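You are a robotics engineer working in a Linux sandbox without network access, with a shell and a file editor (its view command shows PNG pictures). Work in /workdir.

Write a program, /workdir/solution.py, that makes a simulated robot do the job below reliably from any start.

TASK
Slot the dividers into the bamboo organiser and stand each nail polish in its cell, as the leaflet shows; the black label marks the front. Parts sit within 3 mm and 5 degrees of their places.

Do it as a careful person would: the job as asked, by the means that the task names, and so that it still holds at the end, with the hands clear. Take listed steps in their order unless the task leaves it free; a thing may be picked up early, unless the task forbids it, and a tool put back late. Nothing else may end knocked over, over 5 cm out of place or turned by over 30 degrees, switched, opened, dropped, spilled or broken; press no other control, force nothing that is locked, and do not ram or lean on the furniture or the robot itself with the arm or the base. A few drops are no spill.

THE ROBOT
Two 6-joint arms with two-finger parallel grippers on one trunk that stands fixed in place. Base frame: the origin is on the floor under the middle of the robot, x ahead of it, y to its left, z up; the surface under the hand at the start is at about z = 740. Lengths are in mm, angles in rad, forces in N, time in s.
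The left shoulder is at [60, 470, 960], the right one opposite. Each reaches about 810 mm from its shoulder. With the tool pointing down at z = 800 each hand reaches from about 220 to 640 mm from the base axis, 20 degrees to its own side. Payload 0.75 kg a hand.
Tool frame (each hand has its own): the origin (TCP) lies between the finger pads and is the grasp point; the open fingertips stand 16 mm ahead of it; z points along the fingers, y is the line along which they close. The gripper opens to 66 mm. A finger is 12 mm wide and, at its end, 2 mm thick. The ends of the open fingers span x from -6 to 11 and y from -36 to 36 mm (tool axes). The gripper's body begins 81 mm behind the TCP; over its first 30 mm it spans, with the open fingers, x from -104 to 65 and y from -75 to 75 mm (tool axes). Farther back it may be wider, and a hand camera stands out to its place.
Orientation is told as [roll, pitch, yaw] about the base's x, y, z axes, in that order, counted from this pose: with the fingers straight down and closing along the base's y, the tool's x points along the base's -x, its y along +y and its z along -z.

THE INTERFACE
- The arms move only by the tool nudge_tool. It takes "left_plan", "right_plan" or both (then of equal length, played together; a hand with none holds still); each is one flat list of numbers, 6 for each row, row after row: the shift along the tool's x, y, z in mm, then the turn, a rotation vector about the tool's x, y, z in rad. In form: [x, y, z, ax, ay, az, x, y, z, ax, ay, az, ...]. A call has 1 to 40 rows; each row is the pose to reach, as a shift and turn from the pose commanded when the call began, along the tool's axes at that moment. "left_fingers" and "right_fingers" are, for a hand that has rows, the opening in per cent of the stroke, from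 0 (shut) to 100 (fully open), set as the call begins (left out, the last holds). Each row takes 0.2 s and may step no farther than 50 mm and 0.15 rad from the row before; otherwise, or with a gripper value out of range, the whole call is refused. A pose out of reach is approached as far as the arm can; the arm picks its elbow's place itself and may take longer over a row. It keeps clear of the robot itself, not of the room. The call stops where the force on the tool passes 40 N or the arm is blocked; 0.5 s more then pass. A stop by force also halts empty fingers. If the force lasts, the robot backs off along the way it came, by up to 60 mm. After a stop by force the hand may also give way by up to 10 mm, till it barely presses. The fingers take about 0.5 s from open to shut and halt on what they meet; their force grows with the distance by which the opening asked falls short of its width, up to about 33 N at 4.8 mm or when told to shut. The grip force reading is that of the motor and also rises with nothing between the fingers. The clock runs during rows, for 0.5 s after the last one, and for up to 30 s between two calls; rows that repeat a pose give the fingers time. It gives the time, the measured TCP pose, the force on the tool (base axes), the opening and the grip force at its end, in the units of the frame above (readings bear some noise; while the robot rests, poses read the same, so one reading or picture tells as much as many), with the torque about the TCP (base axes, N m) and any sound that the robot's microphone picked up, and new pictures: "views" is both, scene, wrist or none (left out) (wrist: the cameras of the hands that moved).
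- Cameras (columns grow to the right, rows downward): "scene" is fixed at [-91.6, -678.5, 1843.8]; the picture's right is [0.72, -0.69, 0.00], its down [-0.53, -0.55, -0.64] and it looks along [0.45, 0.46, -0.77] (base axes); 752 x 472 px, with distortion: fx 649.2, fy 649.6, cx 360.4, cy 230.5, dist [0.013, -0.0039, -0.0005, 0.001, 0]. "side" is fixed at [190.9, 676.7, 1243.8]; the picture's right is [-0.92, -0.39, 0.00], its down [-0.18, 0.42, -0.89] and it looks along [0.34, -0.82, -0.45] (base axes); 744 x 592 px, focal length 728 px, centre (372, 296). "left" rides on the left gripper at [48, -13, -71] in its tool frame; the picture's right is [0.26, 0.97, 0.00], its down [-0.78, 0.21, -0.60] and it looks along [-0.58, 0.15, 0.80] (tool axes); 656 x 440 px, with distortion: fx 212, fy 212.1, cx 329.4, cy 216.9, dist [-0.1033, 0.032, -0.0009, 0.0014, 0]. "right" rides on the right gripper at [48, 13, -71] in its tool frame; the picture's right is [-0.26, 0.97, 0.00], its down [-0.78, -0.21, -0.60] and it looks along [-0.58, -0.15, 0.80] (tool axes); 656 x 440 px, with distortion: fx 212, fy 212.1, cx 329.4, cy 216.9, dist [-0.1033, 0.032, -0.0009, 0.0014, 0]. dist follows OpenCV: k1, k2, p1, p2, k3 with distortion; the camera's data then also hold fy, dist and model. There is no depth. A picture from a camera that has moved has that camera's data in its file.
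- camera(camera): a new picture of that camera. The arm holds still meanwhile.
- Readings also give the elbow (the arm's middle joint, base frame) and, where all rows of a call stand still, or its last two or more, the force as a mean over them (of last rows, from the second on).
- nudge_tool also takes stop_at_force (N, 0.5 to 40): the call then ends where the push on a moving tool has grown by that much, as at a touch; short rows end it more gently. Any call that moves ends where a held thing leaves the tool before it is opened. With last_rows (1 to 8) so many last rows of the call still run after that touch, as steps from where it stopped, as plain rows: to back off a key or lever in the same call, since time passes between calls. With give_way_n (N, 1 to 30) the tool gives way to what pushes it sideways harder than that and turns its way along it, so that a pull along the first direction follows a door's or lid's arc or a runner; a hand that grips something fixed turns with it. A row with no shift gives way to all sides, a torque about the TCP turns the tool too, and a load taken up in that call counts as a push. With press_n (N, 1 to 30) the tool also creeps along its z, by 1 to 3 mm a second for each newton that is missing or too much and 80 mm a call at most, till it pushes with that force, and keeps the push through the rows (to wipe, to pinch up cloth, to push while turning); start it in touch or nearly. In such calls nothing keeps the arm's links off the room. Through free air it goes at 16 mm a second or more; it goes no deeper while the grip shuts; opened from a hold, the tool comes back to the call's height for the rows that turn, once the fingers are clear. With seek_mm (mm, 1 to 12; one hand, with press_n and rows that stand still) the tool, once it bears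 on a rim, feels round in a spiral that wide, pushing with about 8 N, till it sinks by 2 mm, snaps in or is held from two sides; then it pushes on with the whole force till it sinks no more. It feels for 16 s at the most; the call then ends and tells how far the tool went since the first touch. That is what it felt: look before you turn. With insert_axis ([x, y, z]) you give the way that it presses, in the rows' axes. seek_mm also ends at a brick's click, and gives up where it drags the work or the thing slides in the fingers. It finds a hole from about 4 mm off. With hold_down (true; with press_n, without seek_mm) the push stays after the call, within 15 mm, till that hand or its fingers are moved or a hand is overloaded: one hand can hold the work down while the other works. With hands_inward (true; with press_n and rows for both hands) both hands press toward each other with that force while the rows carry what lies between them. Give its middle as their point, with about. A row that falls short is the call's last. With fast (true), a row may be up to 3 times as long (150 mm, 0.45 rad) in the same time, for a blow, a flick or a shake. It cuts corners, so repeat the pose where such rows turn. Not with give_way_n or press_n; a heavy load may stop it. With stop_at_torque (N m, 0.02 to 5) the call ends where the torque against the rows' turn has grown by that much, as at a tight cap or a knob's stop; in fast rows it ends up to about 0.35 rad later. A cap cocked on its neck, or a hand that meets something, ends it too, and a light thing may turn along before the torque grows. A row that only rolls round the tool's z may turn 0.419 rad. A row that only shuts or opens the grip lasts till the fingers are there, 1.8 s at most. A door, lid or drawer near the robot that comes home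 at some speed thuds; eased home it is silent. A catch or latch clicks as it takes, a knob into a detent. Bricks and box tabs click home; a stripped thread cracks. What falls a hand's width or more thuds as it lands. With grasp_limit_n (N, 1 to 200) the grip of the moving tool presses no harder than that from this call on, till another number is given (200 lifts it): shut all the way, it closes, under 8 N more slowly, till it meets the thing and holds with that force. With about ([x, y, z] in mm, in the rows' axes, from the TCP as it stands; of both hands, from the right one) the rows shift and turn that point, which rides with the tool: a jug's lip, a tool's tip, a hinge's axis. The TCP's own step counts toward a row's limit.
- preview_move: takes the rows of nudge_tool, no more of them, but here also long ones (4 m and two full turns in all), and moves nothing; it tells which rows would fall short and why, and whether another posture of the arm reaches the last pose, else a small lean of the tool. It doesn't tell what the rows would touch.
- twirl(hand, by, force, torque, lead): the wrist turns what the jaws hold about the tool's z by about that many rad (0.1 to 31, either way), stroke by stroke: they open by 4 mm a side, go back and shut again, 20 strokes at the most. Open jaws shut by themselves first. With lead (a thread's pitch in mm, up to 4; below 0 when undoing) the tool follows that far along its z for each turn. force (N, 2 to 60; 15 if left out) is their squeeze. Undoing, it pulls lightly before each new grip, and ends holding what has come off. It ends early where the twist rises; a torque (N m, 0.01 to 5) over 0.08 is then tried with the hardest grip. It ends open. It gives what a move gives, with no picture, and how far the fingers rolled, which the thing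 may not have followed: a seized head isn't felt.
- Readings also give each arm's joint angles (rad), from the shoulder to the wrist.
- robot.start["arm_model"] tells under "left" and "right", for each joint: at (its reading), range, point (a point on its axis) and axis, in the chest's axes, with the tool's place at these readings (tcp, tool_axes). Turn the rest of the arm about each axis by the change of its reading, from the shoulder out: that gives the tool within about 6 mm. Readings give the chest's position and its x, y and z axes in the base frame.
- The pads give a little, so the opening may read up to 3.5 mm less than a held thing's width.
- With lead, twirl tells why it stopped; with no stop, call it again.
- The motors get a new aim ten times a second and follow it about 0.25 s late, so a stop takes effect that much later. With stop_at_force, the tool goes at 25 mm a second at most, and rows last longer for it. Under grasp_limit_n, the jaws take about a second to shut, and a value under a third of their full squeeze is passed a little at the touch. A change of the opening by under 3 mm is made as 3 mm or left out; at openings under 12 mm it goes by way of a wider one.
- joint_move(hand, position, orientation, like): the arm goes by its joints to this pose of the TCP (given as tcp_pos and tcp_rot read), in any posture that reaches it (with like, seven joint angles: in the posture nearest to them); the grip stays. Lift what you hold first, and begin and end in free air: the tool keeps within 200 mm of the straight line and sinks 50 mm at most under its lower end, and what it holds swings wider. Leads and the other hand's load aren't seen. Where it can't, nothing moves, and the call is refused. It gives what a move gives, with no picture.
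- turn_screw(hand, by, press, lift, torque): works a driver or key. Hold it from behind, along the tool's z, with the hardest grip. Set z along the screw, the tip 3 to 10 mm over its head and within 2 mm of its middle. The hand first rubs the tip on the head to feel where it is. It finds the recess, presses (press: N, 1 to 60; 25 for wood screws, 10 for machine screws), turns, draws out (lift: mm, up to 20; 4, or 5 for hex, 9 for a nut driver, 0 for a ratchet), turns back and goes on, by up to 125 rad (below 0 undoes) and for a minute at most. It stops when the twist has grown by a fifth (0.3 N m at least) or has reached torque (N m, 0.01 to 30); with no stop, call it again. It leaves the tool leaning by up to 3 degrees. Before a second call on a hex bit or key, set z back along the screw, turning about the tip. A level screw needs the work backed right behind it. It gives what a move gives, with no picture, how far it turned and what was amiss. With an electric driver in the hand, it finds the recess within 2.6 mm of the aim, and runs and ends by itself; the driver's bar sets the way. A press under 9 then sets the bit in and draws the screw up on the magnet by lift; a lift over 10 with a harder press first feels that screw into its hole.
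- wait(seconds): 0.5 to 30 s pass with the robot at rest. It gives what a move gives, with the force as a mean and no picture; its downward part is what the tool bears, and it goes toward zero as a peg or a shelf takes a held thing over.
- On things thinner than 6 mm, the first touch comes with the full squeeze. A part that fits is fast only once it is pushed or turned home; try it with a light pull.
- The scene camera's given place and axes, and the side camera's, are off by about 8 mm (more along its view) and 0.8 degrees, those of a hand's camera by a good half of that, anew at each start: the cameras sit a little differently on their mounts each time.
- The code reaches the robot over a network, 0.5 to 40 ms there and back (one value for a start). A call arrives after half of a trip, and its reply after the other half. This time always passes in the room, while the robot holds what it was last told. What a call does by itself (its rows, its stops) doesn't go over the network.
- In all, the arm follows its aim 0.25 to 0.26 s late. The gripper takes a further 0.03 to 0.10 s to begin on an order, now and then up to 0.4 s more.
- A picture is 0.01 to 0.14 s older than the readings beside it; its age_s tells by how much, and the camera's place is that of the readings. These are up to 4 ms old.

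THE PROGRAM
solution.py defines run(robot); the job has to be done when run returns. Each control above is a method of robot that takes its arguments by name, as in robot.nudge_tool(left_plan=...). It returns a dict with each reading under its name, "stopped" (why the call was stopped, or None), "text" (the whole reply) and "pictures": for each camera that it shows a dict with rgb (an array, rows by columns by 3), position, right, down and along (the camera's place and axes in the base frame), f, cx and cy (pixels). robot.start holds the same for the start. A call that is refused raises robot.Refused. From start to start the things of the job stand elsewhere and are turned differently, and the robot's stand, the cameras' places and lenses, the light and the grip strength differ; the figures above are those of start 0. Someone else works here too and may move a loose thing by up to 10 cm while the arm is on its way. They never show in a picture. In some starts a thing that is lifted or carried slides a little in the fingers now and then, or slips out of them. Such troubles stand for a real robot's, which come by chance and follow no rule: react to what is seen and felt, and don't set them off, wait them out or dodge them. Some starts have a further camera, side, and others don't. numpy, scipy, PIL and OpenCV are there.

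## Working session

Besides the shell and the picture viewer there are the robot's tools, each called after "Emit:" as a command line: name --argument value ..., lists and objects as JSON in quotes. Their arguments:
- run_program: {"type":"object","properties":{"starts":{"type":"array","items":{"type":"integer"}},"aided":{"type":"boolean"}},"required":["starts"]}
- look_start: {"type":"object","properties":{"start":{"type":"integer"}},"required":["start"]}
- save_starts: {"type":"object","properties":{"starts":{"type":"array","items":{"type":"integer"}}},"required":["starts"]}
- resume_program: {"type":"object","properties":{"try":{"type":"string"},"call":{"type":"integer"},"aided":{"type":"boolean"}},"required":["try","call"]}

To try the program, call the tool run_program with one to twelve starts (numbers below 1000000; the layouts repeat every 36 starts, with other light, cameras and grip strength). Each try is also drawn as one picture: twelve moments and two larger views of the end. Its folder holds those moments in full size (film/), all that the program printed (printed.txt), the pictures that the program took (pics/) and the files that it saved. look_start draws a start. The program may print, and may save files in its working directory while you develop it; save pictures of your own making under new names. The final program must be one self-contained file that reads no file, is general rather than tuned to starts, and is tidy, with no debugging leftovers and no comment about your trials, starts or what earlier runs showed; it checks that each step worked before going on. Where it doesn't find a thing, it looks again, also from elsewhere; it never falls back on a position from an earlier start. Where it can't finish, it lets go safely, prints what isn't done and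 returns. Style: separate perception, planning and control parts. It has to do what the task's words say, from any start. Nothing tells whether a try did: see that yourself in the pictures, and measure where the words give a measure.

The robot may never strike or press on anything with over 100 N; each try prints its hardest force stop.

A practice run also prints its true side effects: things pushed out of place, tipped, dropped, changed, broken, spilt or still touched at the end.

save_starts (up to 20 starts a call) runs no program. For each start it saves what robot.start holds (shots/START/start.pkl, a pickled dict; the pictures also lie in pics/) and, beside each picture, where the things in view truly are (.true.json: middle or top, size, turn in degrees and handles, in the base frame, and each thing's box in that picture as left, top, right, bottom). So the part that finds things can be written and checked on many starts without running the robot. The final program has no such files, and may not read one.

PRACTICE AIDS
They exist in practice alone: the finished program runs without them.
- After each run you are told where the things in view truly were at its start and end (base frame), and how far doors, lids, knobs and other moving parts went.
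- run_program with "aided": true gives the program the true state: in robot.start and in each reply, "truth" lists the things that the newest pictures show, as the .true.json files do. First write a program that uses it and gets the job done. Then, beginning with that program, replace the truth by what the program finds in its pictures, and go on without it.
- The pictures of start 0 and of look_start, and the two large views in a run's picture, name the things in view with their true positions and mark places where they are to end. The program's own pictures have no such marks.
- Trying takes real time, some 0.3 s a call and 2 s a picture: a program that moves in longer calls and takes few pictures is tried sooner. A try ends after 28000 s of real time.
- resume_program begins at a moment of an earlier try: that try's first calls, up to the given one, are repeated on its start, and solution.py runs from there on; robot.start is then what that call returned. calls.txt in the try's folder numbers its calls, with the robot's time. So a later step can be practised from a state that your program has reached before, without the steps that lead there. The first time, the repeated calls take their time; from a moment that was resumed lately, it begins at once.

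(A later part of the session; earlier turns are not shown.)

```bash
cd /workdir && ls -la . src dev tmp | head -120 && wc -l src/*.py && cat build.py
```

```text
.:
total 144
drwxr-xr-x  9 agent agent  4096 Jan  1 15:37 .
drwxr-xr-x 22 root  root   4096 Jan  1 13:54 ..
-rw-r--r--  1 agent agent   500 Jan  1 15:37 build.py
drwxr-xr-x  2 agent agent  4096 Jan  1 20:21 dev
drwxr-xr-x  2 agent agent  4096 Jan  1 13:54 pics
drwxr-xr-x 39 agent agent  4096 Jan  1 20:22 runs
drwxr-xr-x 38 agent agent  4096 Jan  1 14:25 shots
-rw-r--r--  1 agent agent 99016 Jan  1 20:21 solution.py
drwxr-xr-x  2 agent agent  4096 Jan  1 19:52 src
drwxr-xr-x  3 agent agent  4096 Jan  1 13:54 start0
drwxr-xr-x  3 agent agent  4096 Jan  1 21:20 tmp

dev:
total 56
drwxr-xr-x 2 agent agent  4096 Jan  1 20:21 .
drwxr-xr-x 9 agent agent  4096 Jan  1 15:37 ..
-rw-r--r-- 1 agent agent 15903 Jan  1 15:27 core.py
-rw-r--r-- 1 agent agent  1283 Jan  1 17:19 exp1.py
-rw-r--r-- 1 agent agent  1682 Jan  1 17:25 exp2.py
-rw-r--r-- 1 agent agent  1445 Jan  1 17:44 exp3.py
-rw-r--r-- 1 agent agent   467 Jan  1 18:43 exp_side.py
-rw-r--r-- 1 agent agent  5415 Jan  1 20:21 hooks.py
-rw-r--r-- 1 agent agent  2437 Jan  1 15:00 kin0.py
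-rw-r--r-- 1 agent agent     3 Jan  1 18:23 opts.json

src:
total 124
drwxr-xr-x 2 agent agent  4096 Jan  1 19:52 .
drwxr-xr-x 9 agent agent  4096 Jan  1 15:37 ..
-rw-r--r-- 1 agent agent  7987 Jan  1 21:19 10_geometry.py
-rw-r--r-- 1 agent agent 12392 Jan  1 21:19 20_models.py
-rw-r--r-- 1 agent agent 17180 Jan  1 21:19 30_vision.py
-rw-r--r-- 1 agent agent  4157 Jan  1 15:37 40_estimate.py
-rw-r--r-- 1 agent agent 11490 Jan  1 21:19 50_scene.py
-rw-r--r-- 1 agent agent 12916 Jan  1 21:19 60_planning.py
-rw-r--r-- 1 agent agent 10193 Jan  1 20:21 70_control.py
-rw-r--r-- 1 agent agent 24128 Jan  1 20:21 80_job.py

tmp:
total 301256
drwxr-xr-x 3 agent agent      4096 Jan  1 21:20 .
drwxr-xr-x 9 agent agent      4096 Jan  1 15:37 ..
-rw-r--r-- 1 agent agent   2142197 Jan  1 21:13 a.png
-rw-r--r-- 1 agent agent      1547 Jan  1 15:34 bot.py
-rw-r--r-- 1 agent agent       678 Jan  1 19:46 calls.py
-rw-r--r-- 1 agent agent      1789 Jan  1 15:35 col.py
-rw-r--r-- 1 agent agent      1017 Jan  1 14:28 common.py
-rw-r--r-- 1 agent agent       291 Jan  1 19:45 crop.py
-rw-r--r-- 1 agent agent      1120 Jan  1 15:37 dbg.py
-rw-r--r-- 1 agent agent      2286 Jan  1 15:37 e1.py
-rw-r--r-- 1 agent agent      2725 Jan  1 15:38 e2.py
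-rw-r--r-- 1 agent agent      1694 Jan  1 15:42 e3.py
-rw-r--r-- 1 agent agent      1014 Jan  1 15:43 e4.py
-rw-r--r-- 1 agent agent      1324 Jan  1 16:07 e5.py
-rw-r--r-- 1 agent agent      1456 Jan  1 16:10 e6.py
-rw-r--r-- 1 agent agent     12757 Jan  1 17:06 fing.pkl
-rw-r--r-- 1 agent agent       884 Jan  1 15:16 fing.py
-rw-r--r-- 1 agent agent      1380 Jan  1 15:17 fing2.py
-rw-r--r-- 1 agent agent     32379 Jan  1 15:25 fits.pkl
-rw-r--r-- 1 agent agent     85246 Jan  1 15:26 fits2.pkl
-rw-r--r-- 1 agent agent       725 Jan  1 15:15 fr.py
-rw-r--r-- 1 agent agent       559 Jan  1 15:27 fr2.py
-rw-r--r-- 1 agent agent      1388 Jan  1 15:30 fr3.py
-rw-r--r-- 1 agent agent      1018 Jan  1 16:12 h1.py
-rw-r--r-- 1 agent agent  35481140 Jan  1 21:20 hues.pkl
-rwxr-xr-x 1 agent agent       493 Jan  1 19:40 ins.sh
-rw-r--r-- 1 agent agent       691 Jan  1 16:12 lay.py
-rw-r--r-- 1 agent agent      3489 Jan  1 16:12 layouts.pkl
-rw-r--r-- 1 agent agent    100457 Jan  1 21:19 lib.py
-rw-r--r-- 1 agent agent   4442690 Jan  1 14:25 m0.png
-rw-r--r-- 1 agent agent   4384677 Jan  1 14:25 m1.png
-rw-r--r-- 1 agent agent   4413060 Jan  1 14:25 m2.png
-rw-r--r-- 1 agent agent       648 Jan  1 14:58 mont.py
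-rw-r--r-- 1 agent agent      1067 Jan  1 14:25 montage.py
-rw-r--r-- 1 agent agent 249407209 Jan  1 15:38 mounts.pkl
-rw-r--r-- 1 agent agent       520 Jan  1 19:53 o1.txt
-rw-r--r-- 1 agent agent       408 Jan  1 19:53 o2.txt
-rw-r--r-- 1 agent agent       316 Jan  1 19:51 o3.txt
-rw-r--r-- 1 agent agent       316 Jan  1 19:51 o4.txt
-rw-r--r-- 1 agent agent      1130 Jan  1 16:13 p1.py
-rw-r--r-- 1 agent agent      1361 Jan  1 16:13 p2.py
-rw-r--r-- 1 agent agent      2412 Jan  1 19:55 plans.py
-rw-r--r-- 1 agent agent   2579328 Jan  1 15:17 rect0.npy
-rw-r--r-- 1 agent agent   2579328 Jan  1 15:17 rect26.npy
-rw-r--r-- 1 agent agent   2579328 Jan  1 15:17 rect66.npy
-rw-r--r-- 1 agent agent      1601 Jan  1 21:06 rp.py
-rw-r--r-- 1 agent agent       891 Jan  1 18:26 slips.py
drwxr-xr-x 2 agent agent      4096 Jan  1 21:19 src_023
-rw-r--r-- 1 agent agent       816 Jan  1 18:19 t1.py
-rw-r--r-- 1 agent agent      1793 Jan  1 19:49 t10.py
-rw-r--r-- 1 agent agent       982 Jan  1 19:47 t11.py
-rw-r--r-- 1 agent agent       378 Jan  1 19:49 t12.py
-rw-r--r-- 1 agent agent       858 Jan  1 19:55 t13.py
-rw-r--r-- 1 agent agent      1579 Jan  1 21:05 t14.py
-rw-r--r-- 1 agent agent      1349 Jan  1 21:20 t15.py
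-rw-r--r-- 1 agent agent       807 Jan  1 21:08 t16.py
-rw-r--r-- 1 agent agent      1052 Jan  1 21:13 t17.py
-rw-r--r-- 1 agent agent       847 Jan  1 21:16 t18.py
-rw-r--r-- 1 agent agent       484 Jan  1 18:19 t2.py
-rw-r--r-- 1 agent agent       139 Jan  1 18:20 t3.py
-rw-r--r-- 1 agent agent       970 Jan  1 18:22 t4.py
-rw-r--r-- 1 agent agent       450 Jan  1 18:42 t5.py
-rw-r--r-- 1 agent agent      1072 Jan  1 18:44 t6.py
-rw-r--r-- 1 agent agent      1668 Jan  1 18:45 t7.py
-rw-r--r-- 1 agent agent      1033 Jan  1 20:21 t8.py
-rw-r--r-- 1 agent agent       450 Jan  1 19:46 t9.py
-rw-r--r-- 1 agent agent       596 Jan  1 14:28 z.py
   194 src/10_geometry.py
   229 src/20_models.py
   298 src/30_vision.py
   103 src/40_estimate.py
   231 src/50_scene.py
   239 src/60_planning.py
   195 src/70_control.py
   456 src/80_job.py
  1945 total
import glob,sys
# python build.py [dev-file ...] : concatenates src/*.py (+ dev files) into solution.py ; 'lib' writes tmp/lib.py only
parts=[open(f).read().strip('\n') for f in sorted(glob.glob('/workdir/src/*.py'))]
text=parts[0]+'\n'+'\n\n\n'.join(parts[1:])+'\n' if parts[0].startswith('"""') else '\n\n\n'.join(parts)+'\n'
open('/workdir/tmp/lib.py','w').write(text)
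if sys.argv[1:]!=['lib']:
    open('/workdir/solution.py','w').write(text+''.join('\n\n'+open(f).read() for f in sys.argv[1:]))
```

```bash
cd /workdir && cat src/00*.py src/10_geometry.py src/20_models.py
```

```text
import itertools

import cv2
import numpy as np
from scipy.sparse import coo_matrix
from scipy.sparse.csgraph import dijkstra
from scipy.spatial import cKDTree
from scipy.spatial.transform import Rotation

# --------------------------------------------------------------------------------------------------
# Geometry: poses are 4 x 4 matrices, twists are [shift, rotation vector], lengths are in mm.
# --------------------------------------------------------------------------------------------------

X, Y, Z = np.eye(3)
DOWNWARD, HALF_TURN = np.diag([-1.0, 1.0, -1.0]), np.diag([-1.0, -1.0, 1.0, 1.0])


def unit(vectors):
    vectors = np.asarray(vectors, float)
    return vectors / np.maximum(np.linalg.norm(vectors, axis=-1, keepdims=True), 1e-9)


def wrap(angle):
    return (angle + np.pi) % (2 * np.pi) - np.pi


def skew(v):
    return np.array([[0, -v[2], v[1]], [v[2], 0, -v[0]], [-v[1], v[0], 0.0]])


def turn(axis, angle):
    k = skew(axis)
    return np.eye(3) + np.sin(angle) * k + (1 - np.cos(angle)) * k @ k


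def pose(position=(0, 0, 0), rotation=None):
    result = np.eye(4)
    result[:3, 3] = position
    if rotation is not None:
        result[:3, :3] = rotation
    return result


def flat_pose(x, y, z, yaw):
    return pose((x, y, z), turn(Z, yaw))


def yaw_of(place):
    return np.arctan2(place[1, 0], place[0, 0])


def inverse(place):
    return pose(-place[:3, :3].T @ place[:3, 3], place[:3, :3].T)


def apply(place, points):
    return np.asarray(points, float) @ place[:3, :3].T + place[:3, 3]


def shifted(place, shift):
    return pose(place[:3, 3] + shift, place[:3, :3])


def twist_pose(twist):
    return pose(twist[:3], turn(unit(twist[3:]), np.linalg.norm(twist[3:])))


def pose_twist(place):
    return np.r_[place[:3, 3], Rotation.from_matrix(place[:3, :3]).as_rotvec()]


def gap(start, end):
    """The shift and the turn from one pose to another, along the axes of their common frame."""
    return np.r_[end[:3, 3] - start[:3, 3], Rotation.from_matrix(end[:3, :3] @ start[:3, :3].T).as_rotvec()]


def blend(start, end, part):
    step = gap(start, end) * part
    return pose(start[:3, 3] + step[:3], twist_pose(step)[:3, :3] @ start[:3, :3])


def turn_about(point, axis, angle):
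    rotation = turn(axis, angle)
    return pose(point - rotation @ point, rotation)


def lattice(low, high, spacing):
    """Points that fill a box."""
    size = np.subtract(high, low)
    counts = np.maximum(np.rint(size / spacing), 1).astype(int)
    return low + (np.indices(counts).reshape(3, -1).T + 0.5) / counts * size


def adjoint(place):
    rotation = place[:3, :3]
    return np.block([[rotation, skew(place[:3, 3]) @ rotation], [np.zeros((3, 3)), rotation]])


def spread(shift, degrees):
    """The covariance of a twist with these standard deviations."""
    return np.diag(np.r_[np.broadcast_to(shift, 3), np.radians(np.broadcast_to(degrees, 3))] ** 2)


def tool_pose(position, yaw, tilt=0.0):
    """The tool pointing down, its tip swung by tilt toward the heading yaw."""
    return pose(position, turn(Z, yaw) @ DOWNWARD @ turn(Y, -tilt))


class Chain:
    """The kinematics of one arm."""

    JOINTS = [0, 1, 3, 4, 5, 6]
    LEVER = np.r_[1, 1, 1, 200, 200, 200]
    MARGIN = np.array([0.1, 0.035, 0.3, 0.1, 0.06, 0.1])

    def __init__(self, model, chest):
        self.zero = np.array(model["at"])[self.JOINTS]
        self.low, self.high = np.array(model["range"])[self.JOINTS].T
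        self.points = apply(chest, np.array(model["point"])[self.JOINTS])
        self.axes = unit(np.array(model["axis"])[self.JOINTS] @ chest[:3, :3].T)
        self.home = chest @ pose(model["tcp"], Rotation.from_matrix(np.array(model["tool_axes"]).T).as_matrix())
        self.shoulder = self.points[1]
        self.wrist = apply(inverse(self.home), self.points[4])
        upper_arm = turn(self.axes[1], self.high[1] - 0.08 - self.zero[1]) @ (self.points[2] - self.shoulder)
        self.lowest_elbow = np.array([np.hypot(*upper_arm[:2]), upper_arm[2]])
        self.forearm = np.linalg.norm(self.points[4] - self.points[2])

    def forward(self, angles):
        """The tool's pose, and the joints' twists in the base frame as columns."""
        place, twists = np.eye(4), np.zeros((6, 6))
        for i, (axis, point, angle) in enumerate(zip(self.axes, self.points, angles - self.zero)):
            twists[3:, i] = place[:3, :3] @ axis
            twists[:3, i] = skew(apply(place, point)) @ twists[3:, i]
            place = place @ turn_about(point, axis, angle)
        return place @ self.home, twists

    def refine(self, angles, position):
        """Coarse joint readings, changed as little as brings the tool to a finely read position."""
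        place, twists = self.forward(angles)
        return angles + np.linalg.pinv((adjoint(pose(-place[:3, 3])) @ twists)[:3]) @ (position - place[:3, 3])

    def solve(self, goal, angles):
        """The joint angles near the given ones that reach the goal, or None."""
        angles = np.array(angles, float)
        for _ in range(40):
            place, twists = self.forward(angles)
            error = gap(place, goal) * self.LEVER
            if np.abs(error).max() < 0.01:
                inside = (angles > self.low + self.MARGIN).all() and (angles < self.high - self.MARGIN).all()
                return angles if inside else None
            jacobian = adjoint(pose(-place[:3, 3])) @ twists * self.LEVER[:, None]
            step = np.linalg.solve(jacobian.T @ jacobian + np.eye(6), jacobian.T @ error)
            angles += step * min(1.0, 0.35 / np.abs(step).max())
        return None

    def posture(self, goal):
        """Elbow-up joint angles for the goal, or None."""
        offset = apply(goal, self.wrist) - self.shoulder
        zero_heading = np.arctan2(*np.cross(self.axes[1], Z)[1::-1])
        for flip in (0, np.pi):
            waist = wrap(self.zero[0] + (np.arctan2(offset[1], offset[0]) - zero_heading + flip) * self.axes[0][2])
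            seed = np.array([waist, 0.0, 1.3, 0.0, 1.3, 0.0])
            place = self.forward(seed)[0]
            if (place[:3, 3] - self.shoulder)[:2] @ offset[:2] > 0:
                seed[5] = yaw_of(inverse(place) @ goal)
                return self.solve(goal, seed)
        return None

    def is_easy(self, goal):
        """Whether the goal is reached with the wrist well bent and not rolled far."""
        angles = self.posture(goal)
        return angles is not None and angles[4] > 0.25 and abs(angles[3]) < 1.4 and abs(angles[5]) < 2.8

    def line(self, start, end, step):
        """Poses on a straight line, closer at its ends. Where the tool has far to turn, it turns as the joints would."""
        first, last = self.posture(start), self.posture(end)
        swing = 0 if first is None or last is None else np.abs(last - first).max()
        count = int(1.5 * max(np.linalg.norm(gap(start, end) * self.LEVER), 200 * swing * (swing > 1.2)) / step) + 2
        parts = (1 - np.cos(np.linspace(0, np.pi, count + 1)[1:])) / 2
        poses = [blend(start, end, part) for part in parts]
        if swing > 1.2:
            return [pose(place[:3, 3], self.forward(first + (last - first) * part)[0][:3, :3]) for place, part in zip(poses, parts)]
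        return poses

    def excess(self, radius, height):
        """How far a wrist so far out from the shoulder and over it is beyond what elbow and shoulder allow."""
        by_elbow = np.hypot(radius, height) - 0.989 * (np.linalg.norm(self.lowest_elbow) + self.forearm)
        by_shoulder = np.hypot(np.maximum(radius - self.lowest_elbow[0], 0), np.minimum(height - self.lowest_elbow[1], 0))
        return np.maximum(by_elbow, by_shoulder - self.forearm)

    def overreach(self, tools):
        """How far these poses of the tool are beyond reach; below zero within it."""
        wrist = tools[..., :3, :3] @ self.wrist + tools[..., :3, 3] - self.shoulder
        return self.excess(np.linalg.norm(wrist[..., :2], axis=-1), wrist[..., 2])
# --------------------------------------------------------------------------------------------------
# Models: the parts, the hand and the leaflet's plan.
# The organiser's frame lies on the table under its middle, with x from the label to the back.
# A divider's frame is the middle of its top edge, with x along it. A bottle's is its foot.
# --------------------------------------------------------------------------------------------------

TABLE, TRAY_FLOOR = 740.0, 5.0
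ORGANISER_HALF = np.array([111.5, 137.0])
WALL, RIB, RIM, FLOOR, PITCH = 8.0, 4.0, 46.0, 6.0, 51.0
DIVIDER_HALF = {"long": 128.5, "short": 103.0}
DIVIDER_HEIGHT, DIVIDER_THICKNESS, NOTCH, NOTCH_MOUTH = 40.0, 5.0, 5.7, 8.0
DIVIDER_KINDS = {f"divider {i + 1}": kind for i, kind in enumerate(["short", "long"] * 3 + ["short"])}
RACK_HALF = np.array([140.0, 120.0])
RACK_PLACES = {name: pose((0, (i - 3) * 33, TRAY_FLOOR + DIVIDER_HEIGHT)) for i, name in enumerate(DIVIDER_KINDS)}
RACK_POSTS = np.array([(x, place[1, 3] + y, 18) for place in RACK_PLACES.values() for x in (-58, -46, 46, 58) for y in (-6, 6)])
BODY_RADIUS, CAP_RADIUS, CAP_MIDDLE, BOTTLE_HEIGHT = 18.0, 9.0, 60.0, 78.0
BOTTLE_PROFILE = np.array([(0, 0.3), (17.9, 0.3), (17.9, 33.5), (16.7, 36.3), (9.7, 42), (8.4, 77.8), (0, 77.9)])
FULL_OPENING, PAD_MIDDLE = 66.0, np.array([3.0, 0, 8])

# The leaflet: long dividers first, then the short ones, then the bottles.
SLOTS = dict(zip(sorted(DIVIDER_KINDS, key=DIVIDER_KINDS.get),
                 [flat_pose(x * PITCH, 0, RIM, -np.pi / 2) for x in (1, 0, -1)]
                 + [flat_pose(0, y * PITCH, RIM, 0) for y in (1.5, 0.5, -0.5, -1.5)]))
CELLS = {colour: pose((x * PITCH, y * PITCH, FLOOR)) for colour, x, y in (
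    ("red", 1.5, 2), ("orange", 1.5, 1), ("yellow", 1.5, 0), ("green", 1.5, -1), ("blue", 1.5, -2),
    ("pink", -0.5, 1), ("purple", -0.5, -1))}

# Hue, its tolerance (degrees) and the least saturation.
TINTS = {"red": (357, 11, 0.55), "orange": (22, 10, 0.55), "yellow": (54, 12, 0.5), "green": (138, 25, 0.38),
         "blue": (219, 16, 0.48), "purple": (272, 22, 0.4), "pink": (324, 22, 0.17), "bamboo": (38, 22, 0.22)}

# Kinds of edge: of a lit top face, against what lies behind, of a notch, of wood on the lining, of a finger, of a bottle.
TOP, OUTLINE, CUT, BORDER, DARK, PAINT = range(6)


class Shape:
    """Boxes that hide what lies behind them, and points on the edges that a picture shows."""

    def __init__(self):
        self.boxes, self.rows = np.zeros((0, 2, 3)), np.zeros((0, 13))

    def box(self, corner, opposite):
        self.boxes = np.concatenate([self.boxes, np.sort([corner, opposite], axis=0)[None]])

    def edge(self, start, end, face, outward, kind):
        """Points 1 mm apart on the edge where a face with this normal ends toward outward."""
        start, end = np.array(start, float), np.array(end, float)
        count = max(1, int(np.linalg.norm(end - start) - 1))
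        along = unit(end - start)
        points = (start + end) / 2 + along * (np.arange(count) - (count - 1) / 2)[:, None]
        self.rows = np.vstack([self.rows, np.c_[points, np.tile(np.r_[along, face, outward, kind], (count, 1))]])

    def edges(self, eye):
        """The rows of the edge points that are turned toward the eye."""
        to_eye, kind = unit(eye - self.rows[:, :3]), self.rows[:, 12]
        facing, outer_facing = (to_eye * self.rows[:, 6:9]).sum(1), (to_eye * self.rows[:, 9:12]).sum(1)
        return self.rows[(facing > np.where(kind == CUT, 0.2, 0.03)) & ((kind != OUTLINE) | (outer_facing < 0.02)) | (kind == DARK)]

    def surface(self):
        """Points on the shape that a hand has to keep clear of."""
        return self.rows[::4, :3]

    def filling(self, spacing):
        return np.vstack([lattice(low, high, spacing) for low, high in self.boxes])

    def hides(self, eye, points):
        ray = points - eye
        ray[np.abs(ray) < 1e-9] = 1e-9
        crossings = (self.boxes[None] - eye) / ray[:, None, None, :]
        enter, leave = crossings.min(2).max(2), crossings.max(2).min(2)
        return ((enter < leave) & (enter < 1) & (leave > 0)).any(1)


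class BottleShape(Shape):
    """A solid of revolution, whose outline depends on where it is seen from."""

    def __init__(self, colour):
        super().__init__()
        self.colour = colour

    @staticmethod
    def radius(height):
        return np.interp(height, *BOTTLE_PROFILE[1:-1].T[::-1], 0, 0)

    def edges(self, eye):
        outline, rings = Shape(), []
        bearing, distance = np.arctan2(eye[1], eye[0]), np.hypot(eye[0], eye[1])
        normals = unit(np.diff(BOTTLE_PROFILE, axis=0)[:, ::-1] * (1, -1))
        for start, end, (out, up) in zip(BOTTLE_PROFILE[1:-2], BOTTLE_PROFILE[2:-1], normals[1:-1]):
            cosine = (start[0] * out + (start[1] - eye[2]) * up) / (out * distance + 1e-9)
            for side in (-1, 1) if abs(cosine) < 0.95 else ():
                radial = turn(Z, bearing + side * np.arccos(cosine)) @ X
                outline.edge(radial * start[0] + Z * start[1], radial * end[0] + Z * end[1], 0 * Z, radial * out + Z * up, PAINT)
        for (radius, height), below, above in zip(BOTTLE_PROFILE[1:-1], normals, normals[1:]):
            angles = np.arange(0, 2 * np.pi, 1 / radius)
            radial = np.c_[np.cos(angles), np.sin(angles), 0 * angles]
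            points, faces = radial * radius + Z * height, [radial * out + Z * up for out, up in (below, above)]
            seen = [((eye - points) * face).sum(1) > 0 for face in faces]
            keep = (seen[0] != seen[1]) | seen[1] & (height > BOTTLE_HEIGHT - 1) & (unit(eye - Z * height)[2] > 0.3)
            outward = np.where((seen[0] & seen[1])[:, None], radial, unit(faces[0] + faces[1]))
            rings.append(np.c_[points, np.cross(Z, radial), 0 * points, outward, 0 * angles + PAINT][keep])
        return np.vstack([outline.rows] + rings)

    def surface(self):
        heights = np.r_[1, 17, 34, 48:BOTTLE_HEIGHT:9.8]
        return np.array([turn(Z, angle) @ (self.radius(z), 0, z) for z in heights for angle in np.arange(0, 6.2, np.pi / 5)])

    def filling(self, spacing):
        points = lattice((-BODY_RADIUS, -BODY_RADIUS, 0), (BODY_RADIUS, BODY_RADIUS, BOTTLE_HEIGHT), spacing)
        return points[np.hypot(points[:, 0], points[:, 1]) < self.radius(points[:, 2])]

    def hides(self, eye, points):
        way = unit(eye - points)
        nearest = np.clip(((Z * BOTTLE_HEIGHT / 2 - points) * way).sum(1), 40, np.linalg.norm(eye - points, axis=1))
        samples = points[:, None] + way[:, None] * (nearest[:, None] + np.arange(-39, 42, 2.0))[..., None]
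        return (np.hypot(samples[..., 0], samples[..., 1]) < self.radius(samples[..., 2])).any(1)


def between_slots(half, centres, width):
    ends = [-half] + [centre + side * width / 2 for centre in centres for side in (-1, 1)] + [half]
    return list(zip(ends[::2], ends[1::2]))


def grid_lines(count):
    return (np.arange(count) - (count - 1) / 2) * PITCH


def organiser_shape():
    shape = Shape()
    for axis, side in itertools.product((0, 1), (-1, 1)):
        out, along = np.eye(3)[axis] * side, np.eye(3)[1 - axis]
        span = along * ORGANISER_HALF[1 - axis]
        outer, groove, inner = (out * (ORGANISER_HALF[axis] - depth) for depth in (0, WALL, WALL + RIB))
        shape.box(outer - span, groove + span + Z * RIM)
        shape.edge(outer - span + Z * RIM, outer + span + Z * RIM, Z, out, TOP)
        shape.edge(outer - span + Z * 2, outer + span + Z * 2, out, -Z, OUTLINE)
        ribs = between_slots(ORGANISER_HALF[1 - axis] - WALL - RIB, grid_lines(4 - axis), NOTCH_MOUTH)
        for i, (start, end) in enumerate(np.array(ribs)[..., None] * along):
            shape.box(inner + start, groove + end + Z * RIM)
            shape.edge(inner + start + Z * RIM, inner + end + Z * RIM, Z, -out, TOP)
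            shape.edge(inner + start + Z * FLOOR, inner + end + Z * FLOOR, -out, -Z, BORDER)
            if i > 0:
                shape.edge(inner + start + Z * RIM, groove + start + Z * RIM, Z, -along, TOP)
            if i < len(ribs) - 1:
                shape.edge(inner + end + Z * RIM, groove + end + Z * RIM, Z, along, TOP)
    return shape


def divider_shape(kind):
    """Long dividers are notched from above, short ones from below."""
    shape = Shape()
    half, y, height = DIVIDER_HALF[kind], DIVIDER_THICKNESS / 2, DIVIDER_HEIGHT
    upper, lower = (grid_lines(4), []) if kind == "long" else ([], grid_lines(3))
    for notches, top in ((upper, 0), (lower, -height / 2)):
        for start, end in between_slots(half, notches, NOTCH):
            shape.box((start, -y, top - height / 2), (end, y, top))
    for side in (-1, 1):
        for start, end in between_slots(half, upper, NOTCH_MOUTH):
            shape.edge((start, side * y, 0), (end, side * y, 0), Z, side * Y, TOP)
            x = end if side > 0 else start
            shape.edge((x, -y, 0), (x, y, 0), Z, side * X, TOP)
        for start, end in between_slots(half, lower, NOTCH_MOUTH):
            shape.edge((start, side * y, -height), (end, side * y, -height), side * Y, -Z, OUTLINE)
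        for way in (-1, 1):
            corner = (way * half, side * y, 2 - height), (way * half, side * y, 0)
            shape.edge(*corner, side * Y, way * X, CUT)
            shape.edge(*corner, way * X, side * Y, OUTLINE)
            for notches, start in ((upper, -2), (lower, 2 - height)):
                for x in np.add(notches, way * NOTCH / 2):
                    shape.edge((x, side * y, start), (x, side * y, -height / 2), side * Y, -way * X, CUT)
    return shape


def fallen_shape(upright):
    """A divider that may lie any way up shows only its outline and its notches."""
    shape = Shape()
    borders = upright.rows[np.abs(upright.rows[:, 5]) < 0.5]
    shape.boxes, shape.rows = upright.boxes, np.vstack([upright.rows, borders[:, np.r_[0:6, 9:12, 6:9, 12]]])
    shape.rows[shape.rows[:, 12] == TOP, 12] = OUTLINE
    return shape


def joined(parts):
    """One shape from (shape, pose) pairs that are turned by about whole right angles."""
    whole = Shape()
    for shape, place in parts:
        rows = shape.rows.copy()
        rows[:, :12] = (rows[:, :12].reshape(-1, 3) @ place[:3, :3].T).reshape(-1, 12)
        rows[:, :3] += place[:3, 3]
        whole.rows = np.vstack([whole.rows, rows])
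        for corners in shape.boxes:
            whole.box(*apply(place, corners))
    return whole


# One finger in the tool frame, y counted from its inner face: two convex hulls; its outline and its cut-out.
FINGER_HULLS = [np.array(corners, float) for corners in (
    [(8.4, 0, 15.6), (-1.4, 0, 15.5), (8.4, 2.3, 14.8), (20, 27, -42), (22, 3, -42), (-26, 7, -53), (-22, 22, -53)],
    [(31, 3, -51), (31, 26, -51), (24, 26, -42), (32, 28, -59), (28, 28, -67), (-26, 6, -53), (-26, 6, -68),
     (22, 3, -70), (22, 30, -70)])]
FINGER_OUTLINE = [((8.58, 2.25, 14.66), (17.18, 20.85, -28.17), Y), ((-0.59, -0.26, 15.62), (-23.66, 6.15, -47.47), -X),
                  ((8.45, -0.04, 14.72), (-1.32, -0.25, 14.35), Z), ((0.98, 2.21, -6.82), (-16.34, 7.01, -54.76), -X),
                  ((-15.72, 7.22, -56.8), (-4.31, 7.31, -56.81), -Z), ((3.05, 2.32, -6.76), (6.0, 3.88, -22.09), X)]


def finger_shape(opening):
    shape = Shape()
    for side, (start, end, outward) in itertools.product((-1, 1), FINGER_OUTLINE):
        start, end = ((np.array(point) + Y * opening / 2) * (1, side, 1) for point in (start, end))
        shape.edge(start, end, np.zeros(3), outward * (1, side, 1), DARK)
    return shape


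def hand_shape(opening):
    """Generous boxes round the fingers, the gripper's body, its camera and the wrist."""
    shape = Shape()
    for side, (back, front, thickness, high, low) in itertools.product((-1, 1), (
            (-7, 13, 6, 7, 17), (-10, 15, 11, -6, 7), (-14, 18, 16, -18, -6), (-18, 21, 22, -32, -18), (-26, 34, 32, -81, -32))):
        shape.box((back, side * (opening / 2 - 1), high), (front, side * (opening / 2 + thickness), low))
    shape.box((-42, -77, -125), (42, 77, -78))
    shape.box((30, -28, -105), (70, 28, -66))
    shape.box((-122, -28, -160), (-30, 28, -92))
    shape.box((-45, -45, -260), (45, 45, -120))
    return shape


ORGANISER = organiser_shape()
DIVIDERS = {kind: divider_shape(kind) for kind in DIVIDER_HALF}
FALLEN_DIVIDERS = {kind: fallen_shape(shape) for kind, shape in DIVIDERS.items()}cat: 'src/00*.py': No such file or directory
```

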